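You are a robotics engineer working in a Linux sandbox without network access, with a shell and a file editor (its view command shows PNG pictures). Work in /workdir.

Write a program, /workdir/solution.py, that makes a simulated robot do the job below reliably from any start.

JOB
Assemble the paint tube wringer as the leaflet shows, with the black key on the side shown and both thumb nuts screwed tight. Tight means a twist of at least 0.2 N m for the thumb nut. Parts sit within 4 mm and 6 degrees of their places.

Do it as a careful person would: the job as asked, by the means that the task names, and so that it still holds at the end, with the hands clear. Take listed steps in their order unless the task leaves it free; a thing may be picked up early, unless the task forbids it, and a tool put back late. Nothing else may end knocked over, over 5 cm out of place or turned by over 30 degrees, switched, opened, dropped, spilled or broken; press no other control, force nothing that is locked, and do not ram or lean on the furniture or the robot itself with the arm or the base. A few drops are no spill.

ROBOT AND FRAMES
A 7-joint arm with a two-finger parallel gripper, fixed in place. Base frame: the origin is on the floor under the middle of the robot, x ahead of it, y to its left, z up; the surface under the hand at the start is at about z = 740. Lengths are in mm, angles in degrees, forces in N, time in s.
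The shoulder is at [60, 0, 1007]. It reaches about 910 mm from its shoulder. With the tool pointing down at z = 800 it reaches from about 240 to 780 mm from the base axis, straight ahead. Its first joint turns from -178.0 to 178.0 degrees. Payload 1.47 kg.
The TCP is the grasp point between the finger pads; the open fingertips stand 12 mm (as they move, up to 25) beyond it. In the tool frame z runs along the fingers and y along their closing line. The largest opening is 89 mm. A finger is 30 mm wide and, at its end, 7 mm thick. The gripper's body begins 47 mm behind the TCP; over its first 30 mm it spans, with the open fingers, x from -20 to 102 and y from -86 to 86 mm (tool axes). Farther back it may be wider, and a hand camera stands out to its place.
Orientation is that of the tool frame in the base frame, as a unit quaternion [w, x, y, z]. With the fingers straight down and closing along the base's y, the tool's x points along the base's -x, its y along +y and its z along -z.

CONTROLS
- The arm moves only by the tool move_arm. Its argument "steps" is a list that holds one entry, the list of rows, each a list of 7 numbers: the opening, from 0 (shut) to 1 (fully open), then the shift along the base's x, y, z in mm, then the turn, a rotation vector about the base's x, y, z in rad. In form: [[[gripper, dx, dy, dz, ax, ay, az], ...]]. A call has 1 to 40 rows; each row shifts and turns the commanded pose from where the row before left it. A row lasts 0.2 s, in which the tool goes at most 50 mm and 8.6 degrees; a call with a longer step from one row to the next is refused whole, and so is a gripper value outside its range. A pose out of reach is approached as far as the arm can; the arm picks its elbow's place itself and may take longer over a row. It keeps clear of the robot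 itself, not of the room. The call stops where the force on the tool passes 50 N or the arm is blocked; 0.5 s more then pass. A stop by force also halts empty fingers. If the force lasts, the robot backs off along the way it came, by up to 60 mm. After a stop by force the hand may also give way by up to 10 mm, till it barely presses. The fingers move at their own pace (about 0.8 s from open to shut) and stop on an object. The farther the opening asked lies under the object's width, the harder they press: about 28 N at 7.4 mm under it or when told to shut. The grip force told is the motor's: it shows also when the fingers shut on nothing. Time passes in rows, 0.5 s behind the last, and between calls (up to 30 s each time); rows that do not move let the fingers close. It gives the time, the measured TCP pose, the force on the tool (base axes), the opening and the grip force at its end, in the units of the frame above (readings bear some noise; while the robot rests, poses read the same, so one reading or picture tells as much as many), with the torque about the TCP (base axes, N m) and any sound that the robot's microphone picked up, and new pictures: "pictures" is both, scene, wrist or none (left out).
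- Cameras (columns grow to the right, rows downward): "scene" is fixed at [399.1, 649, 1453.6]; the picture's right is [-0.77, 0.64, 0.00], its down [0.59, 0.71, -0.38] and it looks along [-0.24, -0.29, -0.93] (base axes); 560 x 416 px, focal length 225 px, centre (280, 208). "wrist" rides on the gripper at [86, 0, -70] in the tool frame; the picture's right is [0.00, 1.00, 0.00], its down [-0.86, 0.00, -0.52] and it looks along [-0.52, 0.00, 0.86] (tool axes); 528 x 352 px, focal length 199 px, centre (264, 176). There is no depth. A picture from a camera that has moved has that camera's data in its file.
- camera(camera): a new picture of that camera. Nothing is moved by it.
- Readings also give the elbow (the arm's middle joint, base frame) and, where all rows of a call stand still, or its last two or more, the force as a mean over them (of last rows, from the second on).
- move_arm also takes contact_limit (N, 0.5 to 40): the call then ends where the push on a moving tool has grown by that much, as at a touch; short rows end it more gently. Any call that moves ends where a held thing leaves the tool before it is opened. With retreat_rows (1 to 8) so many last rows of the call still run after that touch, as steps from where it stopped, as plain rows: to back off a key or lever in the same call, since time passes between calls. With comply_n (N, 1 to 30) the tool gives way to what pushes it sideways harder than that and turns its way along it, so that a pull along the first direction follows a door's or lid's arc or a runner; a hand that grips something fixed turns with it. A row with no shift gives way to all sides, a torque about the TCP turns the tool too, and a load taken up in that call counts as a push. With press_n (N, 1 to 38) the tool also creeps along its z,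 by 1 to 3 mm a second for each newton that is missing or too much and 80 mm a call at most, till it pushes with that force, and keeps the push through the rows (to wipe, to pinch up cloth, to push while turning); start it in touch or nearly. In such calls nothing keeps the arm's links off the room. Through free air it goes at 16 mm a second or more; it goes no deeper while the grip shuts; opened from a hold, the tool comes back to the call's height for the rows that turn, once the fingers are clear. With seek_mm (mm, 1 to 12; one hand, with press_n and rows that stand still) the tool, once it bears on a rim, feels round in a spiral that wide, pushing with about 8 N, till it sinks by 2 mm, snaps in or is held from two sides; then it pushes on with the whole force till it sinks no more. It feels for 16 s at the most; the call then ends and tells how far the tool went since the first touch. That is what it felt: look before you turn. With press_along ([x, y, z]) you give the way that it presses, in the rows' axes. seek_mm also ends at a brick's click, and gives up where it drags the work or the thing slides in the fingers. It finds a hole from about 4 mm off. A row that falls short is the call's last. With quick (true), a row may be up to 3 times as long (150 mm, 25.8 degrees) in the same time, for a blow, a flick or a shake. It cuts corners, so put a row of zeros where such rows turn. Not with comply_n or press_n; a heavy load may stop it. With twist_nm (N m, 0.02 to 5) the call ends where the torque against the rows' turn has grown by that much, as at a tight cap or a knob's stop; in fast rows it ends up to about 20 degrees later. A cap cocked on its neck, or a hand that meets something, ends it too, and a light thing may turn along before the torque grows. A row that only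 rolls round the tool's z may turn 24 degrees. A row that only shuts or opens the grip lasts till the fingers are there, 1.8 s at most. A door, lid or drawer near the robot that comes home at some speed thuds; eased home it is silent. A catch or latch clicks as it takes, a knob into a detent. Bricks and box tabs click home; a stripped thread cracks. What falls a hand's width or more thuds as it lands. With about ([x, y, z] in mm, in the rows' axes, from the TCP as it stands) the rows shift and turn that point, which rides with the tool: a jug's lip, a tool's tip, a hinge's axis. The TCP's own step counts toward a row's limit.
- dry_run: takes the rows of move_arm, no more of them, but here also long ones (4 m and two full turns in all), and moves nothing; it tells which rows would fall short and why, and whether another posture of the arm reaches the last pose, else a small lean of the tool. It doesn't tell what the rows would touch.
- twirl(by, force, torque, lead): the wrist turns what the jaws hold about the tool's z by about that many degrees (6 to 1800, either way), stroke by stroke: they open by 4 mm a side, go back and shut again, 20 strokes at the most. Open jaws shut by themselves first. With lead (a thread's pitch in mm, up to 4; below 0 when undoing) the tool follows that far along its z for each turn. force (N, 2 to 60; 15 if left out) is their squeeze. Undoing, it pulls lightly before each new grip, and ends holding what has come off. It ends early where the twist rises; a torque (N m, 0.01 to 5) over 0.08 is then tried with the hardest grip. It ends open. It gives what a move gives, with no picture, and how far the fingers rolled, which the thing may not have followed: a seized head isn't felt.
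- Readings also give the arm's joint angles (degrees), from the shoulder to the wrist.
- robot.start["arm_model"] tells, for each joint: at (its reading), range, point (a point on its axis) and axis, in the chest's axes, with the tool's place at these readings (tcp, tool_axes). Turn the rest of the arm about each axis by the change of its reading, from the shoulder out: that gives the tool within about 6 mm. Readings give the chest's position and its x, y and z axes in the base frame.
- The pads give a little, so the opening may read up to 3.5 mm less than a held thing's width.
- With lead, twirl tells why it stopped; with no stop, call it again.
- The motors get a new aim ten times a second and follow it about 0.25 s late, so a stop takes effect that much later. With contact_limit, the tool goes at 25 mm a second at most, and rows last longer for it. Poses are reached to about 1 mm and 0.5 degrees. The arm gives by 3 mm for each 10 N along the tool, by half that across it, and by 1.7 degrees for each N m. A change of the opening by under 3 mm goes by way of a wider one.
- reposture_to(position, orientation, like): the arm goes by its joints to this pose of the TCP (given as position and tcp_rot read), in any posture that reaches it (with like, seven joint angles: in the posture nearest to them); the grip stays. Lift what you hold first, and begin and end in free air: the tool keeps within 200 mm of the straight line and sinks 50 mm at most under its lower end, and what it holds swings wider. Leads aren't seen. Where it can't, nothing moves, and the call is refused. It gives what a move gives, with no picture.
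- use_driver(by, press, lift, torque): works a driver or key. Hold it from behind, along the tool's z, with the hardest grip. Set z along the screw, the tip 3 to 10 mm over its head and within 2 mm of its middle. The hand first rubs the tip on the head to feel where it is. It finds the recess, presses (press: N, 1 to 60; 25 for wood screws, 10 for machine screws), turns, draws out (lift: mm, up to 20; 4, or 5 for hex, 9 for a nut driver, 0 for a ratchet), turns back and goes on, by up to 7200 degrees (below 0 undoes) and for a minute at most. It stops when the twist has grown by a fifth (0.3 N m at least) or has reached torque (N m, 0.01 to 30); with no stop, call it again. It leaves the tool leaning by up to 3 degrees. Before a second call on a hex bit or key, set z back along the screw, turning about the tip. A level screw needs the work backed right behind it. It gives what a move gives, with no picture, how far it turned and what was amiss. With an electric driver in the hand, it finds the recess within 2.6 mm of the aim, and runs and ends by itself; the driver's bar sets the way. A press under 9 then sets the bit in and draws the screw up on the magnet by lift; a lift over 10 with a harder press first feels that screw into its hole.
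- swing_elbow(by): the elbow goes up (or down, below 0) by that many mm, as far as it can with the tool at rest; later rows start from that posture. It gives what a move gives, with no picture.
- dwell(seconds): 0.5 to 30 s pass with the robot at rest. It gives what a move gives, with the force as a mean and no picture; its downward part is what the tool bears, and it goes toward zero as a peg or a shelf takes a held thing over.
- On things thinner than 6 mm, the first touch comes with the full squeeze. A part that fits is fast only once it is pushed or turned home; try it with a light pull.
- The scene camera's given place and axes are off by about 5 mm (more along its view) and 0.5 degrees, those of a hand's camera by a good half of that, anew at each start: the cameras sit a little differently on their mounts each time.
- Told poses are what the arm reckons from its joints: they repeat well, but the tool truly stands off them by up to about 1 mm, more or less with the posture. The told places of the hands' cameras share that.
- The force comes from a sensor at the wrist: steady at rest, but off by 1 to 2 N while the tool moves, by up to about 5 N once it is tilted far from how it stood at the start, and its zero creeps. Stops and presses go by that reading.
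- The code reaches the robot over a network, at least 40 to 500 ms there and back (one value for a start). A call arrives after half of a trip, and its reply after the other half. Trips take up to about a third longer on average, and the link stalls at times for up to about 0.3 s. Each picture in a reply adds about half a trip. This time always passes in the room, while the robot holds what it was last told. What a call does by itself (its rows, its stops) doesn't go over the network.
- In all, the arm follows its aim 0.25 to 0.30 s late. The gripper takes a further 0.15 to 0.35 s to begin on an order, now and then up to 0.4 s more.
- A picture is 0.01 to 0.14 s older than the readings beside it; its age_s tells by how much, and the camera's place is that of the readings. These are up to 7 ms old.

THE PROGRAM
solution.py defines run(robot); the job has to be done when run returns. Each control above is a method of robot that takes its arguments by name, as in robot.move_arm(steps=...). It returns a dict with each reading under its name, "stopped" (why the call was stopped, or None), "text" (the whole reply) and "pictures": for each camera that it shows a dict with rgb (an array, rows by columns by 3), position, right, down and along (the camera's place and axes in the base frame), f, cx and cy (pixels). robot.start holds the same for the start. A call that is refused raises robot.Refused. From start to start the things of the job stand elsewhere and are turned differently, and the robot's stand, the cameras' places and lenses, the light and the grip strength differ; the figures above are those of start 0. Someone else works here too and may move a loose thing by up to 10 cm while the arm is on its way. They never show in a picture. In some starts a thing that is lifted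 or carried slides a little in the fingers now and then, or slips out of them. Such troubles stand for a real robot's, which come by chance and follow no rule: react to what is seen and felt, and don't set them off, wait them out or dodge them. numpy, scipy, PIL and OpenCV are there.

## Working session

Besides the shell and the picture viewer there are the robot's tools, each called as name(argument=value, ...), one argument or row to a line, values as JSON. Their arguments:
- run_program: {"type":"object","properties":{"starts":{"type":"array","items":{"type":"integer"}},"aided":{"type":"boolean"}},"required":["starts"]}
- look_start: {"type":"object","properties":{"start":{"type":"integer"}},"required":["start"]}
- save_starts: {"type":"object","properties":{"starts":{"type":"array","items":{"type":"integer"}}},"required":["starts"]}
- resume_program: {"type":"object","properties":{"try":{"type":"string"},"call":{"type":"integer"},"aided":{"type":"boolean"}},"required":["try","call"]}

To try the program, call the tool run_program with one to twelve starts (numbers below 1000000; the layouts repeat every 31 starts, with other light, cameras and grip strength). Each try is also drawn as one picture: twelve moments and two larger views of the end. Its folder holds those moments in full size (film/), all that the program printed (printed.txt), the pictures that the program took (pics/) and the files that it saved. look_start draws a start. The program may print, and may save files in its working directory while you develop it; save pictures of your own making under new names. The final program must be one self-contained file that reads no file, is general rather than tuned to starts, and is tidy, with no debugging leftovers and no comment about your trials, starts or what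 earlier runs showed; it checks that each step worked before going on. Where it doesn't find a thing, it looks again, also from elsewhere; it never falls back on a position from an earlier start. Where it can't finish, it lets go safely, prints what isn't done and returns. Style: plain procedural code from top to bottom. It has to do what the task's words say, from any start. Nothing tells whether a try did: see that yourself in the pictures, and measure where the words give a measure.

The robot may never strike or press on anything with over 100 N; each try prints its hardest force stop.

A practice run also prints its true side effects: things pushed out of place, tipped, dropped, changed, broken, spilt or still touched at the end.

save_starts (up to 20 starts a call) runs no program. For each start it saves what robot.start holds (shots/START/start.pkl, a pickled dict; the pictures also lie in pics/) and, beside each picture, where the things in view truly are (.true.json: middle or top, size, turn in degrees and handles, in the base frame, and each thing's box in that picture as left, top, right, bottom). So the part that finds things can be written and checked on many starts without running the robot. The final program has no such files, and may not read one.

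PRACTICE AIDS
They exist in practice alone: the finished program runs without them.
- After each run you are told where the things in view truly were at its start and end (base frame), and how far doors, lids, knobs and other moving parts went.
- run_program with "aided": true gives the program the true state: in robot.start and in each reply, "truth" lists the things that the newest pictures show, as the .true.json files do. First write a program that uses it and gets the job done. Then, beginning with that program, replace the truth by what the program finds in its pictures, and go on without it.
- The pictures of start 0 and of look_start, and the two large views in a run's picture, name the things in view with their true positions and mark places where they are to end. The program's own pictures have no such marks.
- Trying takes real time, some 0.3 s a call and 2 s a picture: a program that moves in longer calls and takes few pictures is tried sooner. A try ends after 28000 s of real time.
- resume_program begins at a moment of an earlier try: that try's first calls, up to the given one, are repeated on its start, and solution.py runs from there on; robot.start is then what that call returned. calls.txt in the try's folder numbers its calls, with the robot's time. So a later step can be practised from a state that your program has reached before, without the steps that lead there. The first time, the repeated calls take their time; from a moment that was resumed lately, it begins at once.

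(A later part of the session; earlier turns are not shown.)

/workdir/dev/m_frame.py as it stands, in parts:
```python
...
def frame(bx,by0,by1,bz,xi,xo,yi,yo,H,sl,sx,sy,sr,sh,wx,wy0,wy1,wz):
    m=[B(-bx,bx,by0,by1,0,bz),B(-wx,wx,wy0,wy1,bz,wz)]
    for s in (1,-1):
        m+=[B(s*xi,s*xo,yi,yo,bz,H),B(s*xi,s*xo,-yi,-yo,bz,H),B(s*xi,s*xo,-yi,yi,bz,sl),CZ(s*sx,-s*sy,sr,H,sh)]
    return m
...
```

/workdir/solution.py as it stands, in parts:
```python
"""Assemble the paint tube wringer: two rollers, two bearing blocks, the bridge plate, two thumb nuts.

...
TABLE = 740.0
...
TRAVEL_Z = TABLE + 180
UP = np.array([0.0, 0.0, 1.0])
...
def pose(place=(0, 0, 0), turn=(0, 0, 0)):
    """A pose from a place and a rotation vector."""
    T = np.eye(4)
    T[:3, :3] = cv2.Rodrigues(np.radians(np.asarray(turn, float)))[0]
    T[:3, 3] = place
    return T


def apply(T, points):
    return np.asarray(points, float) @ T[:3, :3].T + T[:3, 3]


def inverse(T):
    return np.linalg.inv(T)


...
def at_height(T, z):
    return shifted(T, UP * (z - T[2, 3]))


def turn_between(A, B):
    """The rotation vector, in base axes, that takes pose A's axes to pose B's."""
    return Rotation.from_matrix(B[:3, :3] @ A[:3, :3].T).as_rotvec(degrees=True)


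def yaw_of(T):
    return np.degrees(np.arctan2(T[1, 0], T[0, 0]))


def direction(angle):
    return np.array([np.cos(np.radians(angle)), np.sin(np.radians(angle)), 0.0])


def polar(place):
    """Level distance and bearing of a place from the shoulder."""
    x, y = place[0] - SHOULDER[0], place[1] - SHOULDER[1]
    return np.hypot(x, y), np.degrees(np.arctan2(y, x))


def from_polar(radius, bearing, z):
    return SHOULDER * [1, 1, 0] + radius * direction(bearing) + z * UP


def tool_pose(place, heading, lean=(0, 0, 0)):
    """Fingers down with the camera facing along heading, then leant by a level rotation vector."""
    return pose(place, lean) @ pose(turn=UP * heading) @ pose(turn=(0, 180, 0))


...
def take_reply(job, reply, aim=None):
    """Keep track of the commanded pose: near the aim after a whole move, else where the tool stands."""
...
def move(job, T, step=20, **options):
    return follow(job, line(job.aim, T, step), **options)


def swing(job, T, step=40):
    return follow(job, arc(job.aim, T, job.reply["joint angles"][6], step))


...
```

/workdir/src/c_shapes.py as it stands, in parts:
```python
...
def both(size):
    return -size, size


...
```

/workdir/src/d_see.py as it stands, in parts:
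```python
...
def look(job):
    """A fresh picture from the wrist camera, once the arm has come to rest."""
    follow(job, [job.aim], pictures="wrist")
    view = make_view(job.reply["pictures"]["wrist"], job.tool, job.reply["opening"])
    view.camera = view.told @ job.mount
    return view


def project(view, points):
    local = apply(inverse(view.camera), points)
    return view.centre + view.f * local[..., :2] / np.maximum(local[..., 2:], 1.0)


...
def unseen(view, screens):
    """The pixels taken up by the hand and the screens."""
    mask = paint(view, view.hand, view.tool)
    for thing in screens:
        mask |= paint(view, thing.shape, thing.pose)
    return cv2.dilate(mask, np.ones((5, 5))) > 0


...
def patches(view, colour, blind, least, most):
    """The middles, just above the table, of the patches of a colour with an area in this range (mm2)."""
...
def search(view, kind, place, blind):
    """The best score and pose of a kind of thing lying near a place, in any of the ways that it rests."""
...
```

View /workdir/dev/a.png

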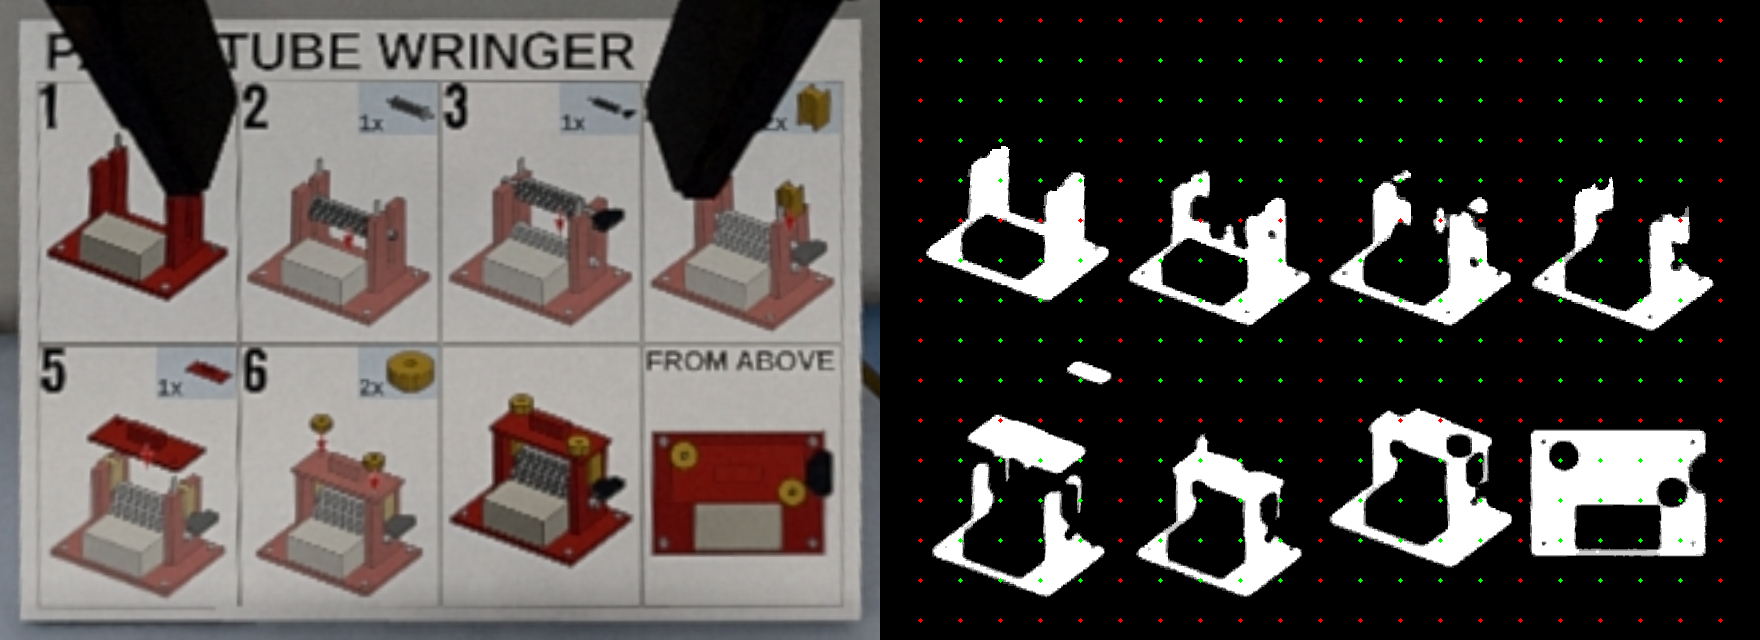

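```bash
cd /workdir
cat > src/e_find.py <<'E'
# ---------------------------------------------------------------- finding things

def kind_of(name, shape, colour, size, symmetry, rests, area, **more):
    """rests: its poses on a level surface; symmetry: the turn that leaves its looks alike; area: of its colour."""
    return SimpleNamespace(name=name, shape=shape, colour=colour, size=size, symmetry=symmetry,
                           rests=rests, area=area, **more)


FRAME_KIND = kind_of("frame", FRAME, "red", 160, 360, [pose()], (5000, 70000))
CRADLE_KIND = kind_of("cradle", CRADLE, "wood", 130, 180, [pose()], (2000, 30000))
RIMMED_KIND = kind_of("rimmed roller", RIMMED_ROLLER, "metal", 100, 180, [pose(UP * 27), pose(UP * 15.5)], (1200, 9000))
KEY_KIND = kind_of("key roller", KEY_ROLLER, "metal", 100, 180, [pose(UP * 27), pose(UP * 13)], (1200, 9000))
BLOCK_KIND = kind_of("bearing block", BLOCK, "brass", 35, 180,
                     [pose(UP * 16.5), pose(UP * 11, (90, 0, 0)), pose(UP * 10.25, (0, 90, 0))], (200, 2600))
PLATE_KIND = kind_of("bridge plate", PLATE, "red", 124, 180, [pose()], (2500, 12000))
NUT_KIND = kind_of("thumb nut", NUT, "brass", 30, 1, [pose(UP * 7)], (200, 2000))
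LEAFLET = [box(both(210), (0, 300), (-4, 0))]
LEAFLET_REST = pose(UP * 5, (60, 0, 0))
ON_TABLE = (5, 5, 0.5, 0.2, 0.2, 6)


def thing_at(kind, T, score=1.0):
    return SimpleNamespace(kind=kind, shape=kind.shape, pose=T, score=score)


def apart(A, B):
    return np.linalg.norm(A[:3, 3] - B[:3, 3])


def rise(job, z=TRAVEL_Z):
    if job.aim[2, 3] < z - 1:
        move(job, at_height(job.aim, z))


def view_from(job, T):
    rise(job)
    swing(job, T)
    return look(job)


def find_frame(job):
    """Sweep the camera along the table till the frame has been seen well and passed. Returns the views."""
    views, best = [], None
    for radius, facing in ((490, -90), (570, 90), (400, -50)):
        for bearing in (100, 72, 44, 16, -12, -40)[::-int(np.sign(facing))]:
            view = view_from(job, tool_pose(from_polar(radius, bearing, TABLE + 240), bearing + facing))
            views.append(view)
            blind, in_view = unseen(view, []), False
            for place in patches(view, "red", blind, *FRAME_KIND.area):
                score, T = search(view, FRAME_KIND, place, blind)
                if score > 0.6:
                    T, share = fit([view], FRAME, T, (10, 10, 5, 0, 0, 5))
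                    in_view |= share > 0.55
                    if share > 0.55 and (best is None or score * share > best.score):
                        best = thing_at(FRAME_KIND, at_height(T, TABLE), score * share)
            if best is not None and not in_view:
                break
        if best is not None:
            job.frame = best
            return views
    raise RuntimeError("the frame was not found")


def survey_pose(place, heading, z):
    """A pose over a place, drawn in and turned as far as the arm needs."""
    radius, bearing = polar(place)
    spin = np.clip((bearing - heading) % 360 - 180, -155, 155)
    return tool_pose(from_polar(np.clip(radius, 330, 650), bearing, z), bearing - spin - 180)


def calibrate(job, earlier):
    """See the frame from all round, to learn its place and how the camera truly sits. Returns the views."""
    middle, views = apply(job.frame.pose, (0, -15, 0)), []
    headings = yaw_of(job.frame.pose) + np.array([0, 60, 120, 180, 240, 300])
    poses = [survey_pose(middle + 35 * (-1) ** n * direction(heading), heading, TRAVEL_Z)
             for n, heading in enumerate(headings)]
    for T in sorted(poses, key=wrist_spin):
        views.append(view_from(job, T))
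    T, _ = fit(views, FRAME, job.frame.pose, (10, 10, 0, 0, 0, 4), (10, 8, 6, 4, 3), mount_play=(5, 5, 5, 0.5, 0.5, 0.5))
    T, share = fit(views, FRAME, T, (3, 3, 0, 0, 0, 1), (2, 1.5, 1.5), mount_play=(2, 2, 2, 0.3, 0.3, 0.3))
    if share < 0.6:
        raise RuntimeError("the frame could not be measured")
    job.frame.pose, job.mount = T, inverse(views[0].told) @ views[0].camera
    for view in earlier:
        view.camera = view.told @ job.mount
    return views


def find_leaflet(job, views):
    """The leaflet stands behind the frame; it is known by its eight red drawings and the white between them."""
    columns = np.array([-152, -50, 51, 153])
    red = [(x + dx, y + dy, 0) for x in columns for y in (56, 182) for dx in (-24, 0, 24) for dy in (-20, 0, 20)]
    white = [(x + dx, y, 0) for x in columns for dx in (-25, 25) for y in (2, 125, 245)]
    white += [(x, y, 0) for x in (-250, -225, -203, -101, 0, 101, 203, 225, 250) for y in (75, 95, 200, 220)]
    marks = apply(LEAFLET_REST, red + white)
    maps = []
    for view in views:
        known = ~unseen(view, [job.frame])
        redness = cv2.GaussianBlur((view.maps["red"] & known).astype(np.float32), (0, 0), 3)
        maps.append(np.dstack([redness * known, known]).astype(np.float32))
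    T = job.frame.pose @ pose((0, 230, 0))
    for wide, deep, turn, step, turn_step in ((280, 154, 48, 14, 6), (15, 15, 8, 3, 2)):
        grid = np.mgrid[-wide:wide + 1:step, -deep:deep + 1:step, 0:1].reshape(3, -1).T
        places, best = apply(T, grid), (-1, None)
        for yaw in yaw_of(T) + np.arange(-turn, turn + 1, turn_step):
            points = places[:, None] + apply(pose(turn=UP * yaw), marks)
            sums = sum(cv2.remap(m, project(view, points).astype(np.float32), None, cv2.INTER_NEAREST)
                       for view, m in zip(views, maps))
            redness = sums[..., 0] / (sums[..., 1] + 0.1)
            scores = redness[:, :len(red)].mean(axis=1) - redness[:, len(red):].mean(axis=1)
            if scores.max() > best[0]:
                best = scores.max(), pose(places[scores.argmax()], UP * yaw)
        score, T = best
    return SimpleNamespace(shape=LEAFLET, pose=T @ LEAFLET_REST, score=score)


E
cat > dev/main_survey.py <<'E'
import pickle
def run(robot):
    job = SimpleNamespace(robot=robot, grip=1.0, mount=np.eye(4))
    take_reply(job, robot.start)
    a=find_frame(job); b=calibrate(job,a)
    L=find_leaflet(job,a+b)
    pickle.dump((job.frame.pose,job.mount,L.pose),open('out.pkl','wb'))
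    print(len(a),np.round(job.mount[:3,3],1),np.round(turn_between(np.eye(4),job.mount),2),round(L.score,2),job.reply['joint angles'])
E
cat > dev/build.sh <<'E'
#!/bin/sh
cd /workdir; cat src/*.py $1 > solution.py; python3 -m py_compile solution.py
E
chmod +x dev/build.sh; dev/build.sh dev/main_survey.py
```

```text
(no output)
```

run_program(
  starts=[0,1,6,8,14,15,19,22,25,28,29,30],
)

```text
start 0: the program ran to its end; ended at 35 s after 20 calls; force stops 0; side effects: none; picture: runs/009_start0/film.png
truly, at the start (base frame, mm): rimmed roller middle [175.0, 421.0, 767.0], turned -61.0 degrees; key roller middle [248.0, 446.0, 767.0], turned -61.0 degrees; bearing block middle [500.0, 393.0, 756.0], turned 59.0 degrees; bearing block middle [563.0, 80.0, 756.0], turned 146.0 degrees; bridge plate middle [536.0, 168.0, 752.0], turned -126.0 degrees; thumb nut middle [575.0, 369.0, 747.0], turned 88.0 degrees; thumb nut middle [408.0, 120.0, 747.0], turned -71.0 degrees; roller cradle middle [208.0, 439.0, 754.0], turned -61.0 degrees; leaflet middle [667.0, 516.0, 873.0], turned -48.0 degrees
truly, at the end (base frame, mm): rimmed roller middle [175.0, 421.0, 767.0], turned -61.0 degrees; key roller middle [248.0, 446.0, 767.0], turned -61.0 degrees; bearing block middle [500.0, 393.0, 756.0], turned 59.0 degrees; bridge plate middle [536.0, 168.0, 752.0], turned -126.0 degrees; thumb nut middle [575.0, 369.0, 747.0], turned 88.0 degrees; leaflet middle [667.0, 516.0, 873.0], turned -48.0 degrees; roller cradle middle [208.0, 439.0, 754.0], turned -61.0 degrees
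4 [ 0.8 -0.5  1.6] [-0.07  0.03 -0.03] 0.27 [54.4, 12.7, -12.0, 109.6, 3.4, 57.9, 146.2]

start 1: the program ran to its end; ended at 38 s after 18 calls; force stops 0; side effects: none; picture: runs/009_start1/film.png
truly, at the start (base frame, mm): rimmed roller middle [242.0, 745.0, 767.0], turned -42.0 degrees; key roller middle [303.0, 793.0, 767.0], turned -42.0 degrees; bearing block middle [267.0, 454.0, 756.0], turned -145.0 degrees; bearing block middle [381.0, 645.0, 756.0], turned 178.0 degrees; bridge plate middle [547.0, 478.0, 752.0], turned -173.0 degrees; thumb nut middle [316.0, 416.0, 747.0], turned 25.0 degrees; thumb nut middle [374.0, 480.0, 747.0], turned -117.0 degrees
truly, at the end (base frame, mm): rimmed roller middle [242.0, 745.0, 767.0], turned -42.0 degrees; key roller middle [303.0, 793.0, 767.0], turned -42.0 degrees; bearing block middle [381.0, 645.0, 756.0], turned 178.0 degrees; bridge plate middle [547.0, 478.0, 752.0], turned -173.0 degrees; thumb nut middle [316.0, 416.0, 747.0], turned 25.0 degrees; thumb nut middle [374.0, 480.0, 747.0], turned -117.0 degrees; roller cradle middle [268.0, 774.0, 754.0], turned -42.0 degrees; leaflet middle [532.0, 783.0, 873.0], turned -42.0 degrees
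3 [-2.1  2.7  5.9] [ 0.04 -0.06  0.19] 0.22 [92.5, 46.7, -44.2, 68.1, 31.5, 76.9, 139.6]

start 6: the program ran to its end; ended at 39 s after 22 calls; force stops 0; side effects: none; picture: runs/009_start6/film.png
truly, at the start (base frame, mm): rimmed roller middle [604.0, 379.0, 767.0], turned -126.0 degrees; key roller middle [658.0, 323.0, 767.0], turned -126.0 degrees; bearing block middle [488.0, 65.0, 756.0], turned 83.0 degrees; bearing block middle [536.0, -31.0, 756.0], turned 25.0 degrees; bridge plate middle [636.0, -130.0, 752.0], turned 78.0 degrees; thumb nut middle [697.0, 171.0, 749.0], turned -48.0 degrees; thumb nut middle [733.0, 59.0, 747.0], turned -133.0 degrees; roller cradle middle [635.0, 356.0, 754.0], turned -126.0 degrees
truly, at the end (base frame, mm): rimmed roller middle [604.0, 379.0, 767.0], turned -126.0 degrees; key roller middle [658.0, 323.0, 767.0], turned -126.0 degrees; bearing block middle [488.0, 65.0, 756.0], turned 83.0 degrees; bearing block middle [536.0, -31.0, 756.0], turned 25.0 degrees; bridge plate middle [636.0, -130.0, 752.0], turned 78.0 degrees; thumb nut middle [697.0, 171.0, 749.0], turned -48.0 degrees; thumb nut middle [733.0, 59.0, 747.0], turned -133.0 degrees; leaflet middle [911.0, 201.0, 873.0], turned -91.0 degrees; roller cradle middle [635.0, 356.0, 754.0], turned -126.0 degrees
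5 [-0.1  0.3  4.9] [-0.2   0.18 -0.22] 0.22 [58.9, 63.3, -83.0, 77.2, 62.3, 89.5, 124.8]

start 8: the program ran to its end; ended at 33 s after 20 calls; force stops 0; side effects: none; picture: runs/009_start8/film.png
truly, at the start (base frame, mm): rimmed roller middle [204.0, 578.0, 767.0], turned -27.0 degrees; key roller middle [250.0, 640.0, 767.0], turned -27.0 degrees; bearing block middle [563.0, 306.0, 756.0], turned -23.0 degrees; bearing block middle [392.0, 283.0, 756.0], turned 91.0 degrees; bridge plate middle [563.0, 450.0, 752.0], turned -130.0 degrees; thumb nut middle [497.0, 634.0, 747.0], turned 34.0 degrees; thumb nut middle [287.0, 348.0, 747.0], turned -96.0 degrees; roller cradle middle [221.0, 612.0, 754.0], turned -27.0 degrees
truly, at the end (base frame, mm): rimmed roller middle [204.0, 578.0, 767.0], turned -27.0 degrees; key roller middle [250.0, 640.0, 767.0], turned -27.0 degrees; bearing block middle [563.0, 306.0, 756.0], turned -23.0 degrees; bearing block middle [392.0, 283.0, 756.0], turned 91.0 degrees; bridge plate middle [563.0, 450.0, 752.0], turned -130.0 degrees; thumb nut middle [497.0, 634.0, 747.0], turned 34.0 degrees; roller cradle middle [221.0, 612.0, 754.0], turned -27.0 degrees; leaflet middle [579.0, 759.0, 873.0], turned -44.0 degrees
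4 [-0.6  1.8 -1.5] [-0.12 -0.07 -0.26] 0.21 [89.9, 47.4, -53.0, 72.6, 36.9, 77.3, 136.2]

start 14: the program ran to its end; ended at 31 s after 20 calls; force stops 0; side effects: none; picture: runs/009_start14/film.png
truly, at the start (base frame, mm): rimmed roller middle [233.0, 709.0, 767.0], turned -61.0 degrees; key roller middle [306.0, 734.0, 767.0], turned -61.0 degrees; bearing block middle [347.0, 323.0, 756.0], turned 4.0 degrees; bearing block middle [540.0, 279.0, 756.0], turned 127.0 degrees; bridge plate middle [586.0, 463.0, 752.0], turned 89.0 degrees; thumb nut middle [306.0, 600.0, 747.0], turned -106.0 degrees; thumb nut middle [521.0, 219.0, 747.0], turned 115.0 degrees
truly, at the end (base frame, mm): rimmed roller middle [233.0, 709.0, 767.0], turned -61.0 degrees; key roller middle [306.0, 734.0, 767.0], turned -61.0 degrees; bearing block middle [347.0, 323.0, 756.0], turned 4.0 degrees; bearing block middle [540.0, 279.0, 756.0], turned 127.0 degrees; bridge plate middle [586.0, 463.0, 752.0], turned 89.0 degrees; thumb nut middle [306.0, 600.0, 747.0], turned -106.0 degrees; thumb nut middle [521.0, 219.0, 747.0], turned 115.0 degrees; roller cradle middle [266.0, 727.0, 754.0], turned -61.0 degrees; leaflet middle [591.0, 765.0, 873.0], turned -46.0 degrees
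4 [-4.1 -1.4 -2.2] [0.27 0.19 0.12] 0.21 [90.1, 47.4, -53.6, 73.0, 37.4, 77.3, 135.9]

start 15: the program ran to its end; ended at 33 s after 20 calls; force stops 0; side effects: none; picture: runs/009_start15/film.png
truly, at the start (base frame, mm): rimmed roller middle [234.0, 651.0, 767.0], turned -59.0 degrees; key roller middle [306.0, 679.0, 767.0], turned -59.0 degrees; bearing block middle [316.0, 298.0, 756.0], turned 30.0 degrees; bearing block middle [481.0, 567.0, 756.0], turned 42.0 degrees; bridge plate middle [507.0, 463.0, 752.0], turned -115.0 degrees; thumb nut middle [491.0, 268.0, 747.0], turned 68.0 degrees; thumb nut middle [281.0, 378.0, 747.0], turned 31.0 degrees; roller cradle middle [266.0, 671.0, 754.0], turned -59.0 degrees; cloud canvas middle [-7.0, 723.0, 751.0], turned -45.0 degrees; lake canvas middle [51.0, 781.0, 751.0], turned 45.0 degrees; field canvas middle [-65.0, 781.0, 751.0], turned -135.0 degrees; mountain canvas middle [109.0, 839.0, 751.0], turned -135.0 degrees; barn canvas middle [-7.0, 839.0, 751.0], turned -45.0 degrees
truly, at the end (base frame, mm): rimmed roller middle [234.0, 651.0, 767.0], turned -59.0 degrees; key roller middle [306.0, 679.0, 767.0], turned -59.0 degrees; bearing block middle [316.0, 298.0, 756.0], turned 30.0 degrees; bearing block middle [481.0, 567.0, 756.0], turned 42.0 degrees; bridge plate middle [507.0, 463.0, 752.0], turned -115.0 degrees; thumb nut middle [281.0, 378.0, 747.0], turned 31.0 degrees; roller cradle middle [266.0, 671.0, 754.0], turned -59.0 degrees; leaflet middle [479.0, 762.0, 873.0], turned -43.0 degrees
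4 [-1.4 -0.3  0.7] [-0.01 -0.01  0.18] 0.22 [91.1, 31.8, -42.1, 90.1, 22.8, 67.2, 140.9]

start 19: the program ran to its end; ended at 32 s after 20 calls; force stops 0; side effects: none; picture: runs/009_start19/film.png
truly, at the start (base frame, mm): rimmed roller middle [469.0, 568.0, 767.0], turned -88.0 degrees; key roller middle [546.0, 558.0, 767.0], turned -88.0 degrees; bearing block middle [563.0, 202.0, 756.0], turned -109.0 degrees; bearing block middle [690.0, 466.0, 756.0], turned 40.0 degrees; bridge plate middle [643.0, 150.0, 752.0], turned 95.0 degrees; thumb nut middle [414.0, 150.0, 747.0], turned 70.0 degrees; thumb nut middle [635.0, 352.0, 747.0], turned 176.0 degrees
truly, at the end (base frame, mm): rimmed roller middle [469.0, 568.0, 767.0], turned -88.0 degrees; key roller middle [546.0, 558.0, 767.0], turned -88.0 degrees; bearing block middle [563.0, 202.0, 756.0], turned -109.0 degrees; bearing block middle [690.0, 466.0, 756.0], turned 40.0 degrees; bridge plate middle [643.0, 150.0, 752.0], turned 95.0 degrees; thumb nut middle [414.0, 150.0, 747.0], turned 70.0 degrees; thumb nut middle [635.0, 352.0, 747.0], turned 176.0 degrees; roller cradle middle [507.0, 570.0, 754.0], turned -88.0 degrees; leaflet middle [857.0, 329.0, 873.0], turned -90.0 degrees
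4 [ 0.2  5.  -4.9] [0.09 0.1  0.17] 0.21 [74.3, 26.6, -50.6, 100.3, 22.9, 64.0, 106.2]

start 22: the program ran to its end; ended at 30 s after 18 calls; force stops 0; side effects: none; picture: runs/009_start22/film.png
truly, at the start (base frame, mm): rimmed roller middle [189.0, 658.0, 767.0], turned -65.0 degrees; key roller middle [264.0, 679.0, 767.0], turned -65.0 degrees; bearing block middle [213.0, 452.0, 756.0], turned -80.0 degrees; bearing block middle [505.0, 451.0, 756.0], turned 88.0 degrees; bridge plate middle [424.0, 574.0, 752.0], turned 77.0 degrees; thumb nut middle [362.0, 378.0, 747.0], turned 27.0 degrees; thumb nut middle [500.0, 355.0, 747.0], turned 175.0 degrees
truly, at the end (base frame, mm): rimmed roller middle [189.0, 658.0, 767.0], turned -65.0 degrees; key roller middle [264.0, 679.0, 767.0], turned -65.0 degrees; bearing block middle [213.0, 452.0, 756.0], turned -80.0 degrees; bearing block middle [505.0, 451.0, 756.0], turned 88.0 degrees; bridge plate middle [424.0, 574.0, 752.0], turned 77.0 degrees; thumb nut middle [362.0, 378.0, 747.0], turned 27.0 degrees; roller cradle middle [224.0, 674.0, 754.0], turned -65.0 degrees; leaflet middle [542.0, 737.0, 873.0], turned -50.0 degrees
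3 [-1.5  1.2  3.9] [ 0.18  0.28 -0.07] 0.23 [93.6, 33.7, -40.5, 86.7, 23.1, 68.0, 141.2]

start 25: the program ran to its end; ended at 31 s after 18 calls; force stops 0; side effects: none; picture: runs/009_start25/film.png
truly, at the start (base frame, mm): rimmed roller middle [30.0, 611.0, 767.0], turned -21.0 degrees; key roller middle [70.0, 677.0, 767.0], turned -21.0 degrees; bearing block middle [285.0, 350.0, 756.0], turned 95.0 degrees; bearing block middle [377.0, 275.0, 756.0], turned 141.0 degrees; bridge plate middle [416.0, 340.0, 752.0], turned 144.0 degrees; thumb nut middle [362.0, 546.0, 747.0], turned -177.0 degrees; thumb nut middle [139.0, 420.0, 747.0], turned 86.0 degrees; blank canvas middle [737.0, 137.0, 793.0], turned -45.0 degrees
truly, at the end (base frame, mm): rimmed roller middle [30.0, 611.0, 767.0], turned -21.0 degrees; key roller middle [70.0, 677.0, 767.0], turned -21.0 degrees; bearing block middle [285.0, 350.0, 756.0], turned 95.0 degrees; bearing block middle [377.0, 275.0, 756.0], turned 141.0 degrees; bridge plate middle [416.0, 340.0, 752.0], turned 144.0 degrees; thumb nut middle [362.0, 546.0, 747.0], turned -177.0 degrees; thumb nut middle [139.0, 420.0, 747.0], turned 86.0 degrees; leaflet middle [385.0, 766.0, 873.0], turned -55.0 degrees; roller cradle middle [44.0, 646.0, 754.0], turned -21.0 degrees
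3 [2.3 4.7 0.6] [ 0.27  0.5  -0.18] 0.26 [84.7, 21.7, -17.6, 97.7, 7.3, 61.9, 150.3]

start 28: the program ran to its end; ended at 46 s after 23 calls; force stops 0; side effects: none; picture: runs/009_start28/film.png
truly, at the start (base frame, mm): rimmed roller middle [655.0, 346.0, 767.0], turned -111.0 degrees; key roller middle [721.0, 306.0, 767.0], turned -111.0 degrees; bearing block middle [591.0, 17.0, 756.0], turned -126.0 degrees; bearing block middle [711.0, 6.0, 756.0], turned 149.0 degrees; bridge plate middle [479.0, 231.0, 752.0], turned -108.0 degrees; thumb nut middle [720.0, -77.0, 747.0], turned 58.0 degrees; thumb nut middle [750.0, 103.0, 747.0], turned 148.0 degrees
truly, at the end (base frame, mm): rimmed roller middle [655.0, 346.0, 767.0], turned -111.0 degrees; key roller middle [721.0, 306.0, 767.0], turned -111.0 degrees; bearing block middle [591.0, 17.0, 756.0], turned -126.0 degrees; bearing block middle [711.0, 6.0, 756.0], turned 149.0 degrees; bridge plate middle [479.0, 231.0, 752.0], turned -108.0 degrees; thumb nut middle [720.0, -77.0, 747.0], turned 58.0 degrees; thumb nut middle [750.0, 103.0, 747.0], turned 148.0 degrees; roller cradle middle [690.0, 332.0, 754.0], turned -111.0 degrees; leaflet middle [972.0, 235.0, 873.0], turned -94.0 degrees
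5 [ 0.   4.5 -3. ] [ 0.23 -0.18 -0.13] 0.19 [-120.3, -65.7, 96.2, 71.9, 65.2, 91.8, 125.8]

start 29: the program ran to its end; ended at 45 s after 23 calls; force stops 0; side effects: none; picture: runs/009_start29/film.png
truly, at the start (base frame, mm): rimmed roller middle [553.0, 388.0, 767.0], turned -107.0 degrees; key roller middle [622.0, 353.0, 767.0], turned -107.0 degrees; bearing block middle [425.0, 174.0, 756.0], turned 163.0 degrees; bearing block middle [631.0, 126.0, 756.0], turned -40.0 degrees; bridge plate middle [749.0, -66.0, 752.0], turned -46.0 degrees; thumb nut middle [350.0, 95.0, 747.0], turned 63.0 degrees; thumb nut middle [428.0, 29.0, 747.0], turned -108.0 degrees
truly, at the end (base frame, mm): rimmed roller middle [553.0, 388.0, 767.0], turned -107.0 degrees; key roller middle [622.0, 353.0, 767.0], turned -107.0 degrees; bearing block middle [425.0, 174.0, 756.0], turned 163.0 degrees; bearing block middle [631.0, 126.0, 756.0], turned -40.0 degrees; bridge plate middle [749.0, -66.0, 752.0], turned -46.0 degrees; thumb nut middle [350.0, 95.0, 747.0], turned 63.0 degrees; thumb nut middle [428.0, 29.0, 747.0], turned -108.0 degrees; roller cradle middle [590.0, 377.0, 754.0], turned -107.0 degrees; leaflet middle [840.0, 238.0, 873.0], turned -88.0 degrees
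5 [-1.2  2.2  6.4] [ 0.39 -0.19  0.26] 0.24 [-99.1, -66.3, 83.1, 103.6, 65.5, 90.7, 114.5]

start 30: the program ran to its end; ended at 39 s after 20 calls; force stops 0; side effects: none; picture: runs/009_start30/film.png
truly, at the start (base frame, mm): rimmed roller middle [217.0, 595.0, 767.0], turned -43.0 degrees; key roller middle [278.0, 642.0, 767.0], turned -43.0 degrees; bearing block middle [206.0, 390.0, 756.0], turned -30.0 degrees; bearing block middle [442.0, 293.0, 756.0], turned 163.0 degrees; bridge plate middle [519.0, 377.0, 752.0], turned -61.0 degrees; thumb nut middle [379.0, 328.0, 747.0], turned 54.0 degrees; thumb nut middle [490.0, 259.0, 747.0], turned -168.0 degrees; roller cradle middle [243.0, 623.0, 754.0], turned -43.0 degrees
truly, at the end (base frame, mm): rimmed roller middle [217.0, 595.0, 767.0], turned -43.0 degrees; key roller middle [278.0, 642.0, 767.0], turned -43.0 degrees; bearing block middle [206.0, 390.0, 756.0], turned -30.0 degrees; bearing block middle [442.0, 293.0, 756.0], turned 163.0 degrees; bridge plate middle [519.0, 377.0, 752.0], turned -61.0 degrees; thumb nut middle [379.0, 328.0, 747.0], turned 54.0 degrees; thumb nut middle [490.0, 259.0, 747.0], turned -168.0 degrees; roller cradle middle [243.0, 623.0, 754.0], turned -43.0 degrees; leaflet middle [630.0, 594.0, 873.0], turned -56.0 degrees
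4 [-1.5 -0.6 -6.2] [ 0.22 -0.15 -0.37] 0.26 [78.2, 27.1, -25.3, 91.2, 12.4, 64.6, 147.3]
```

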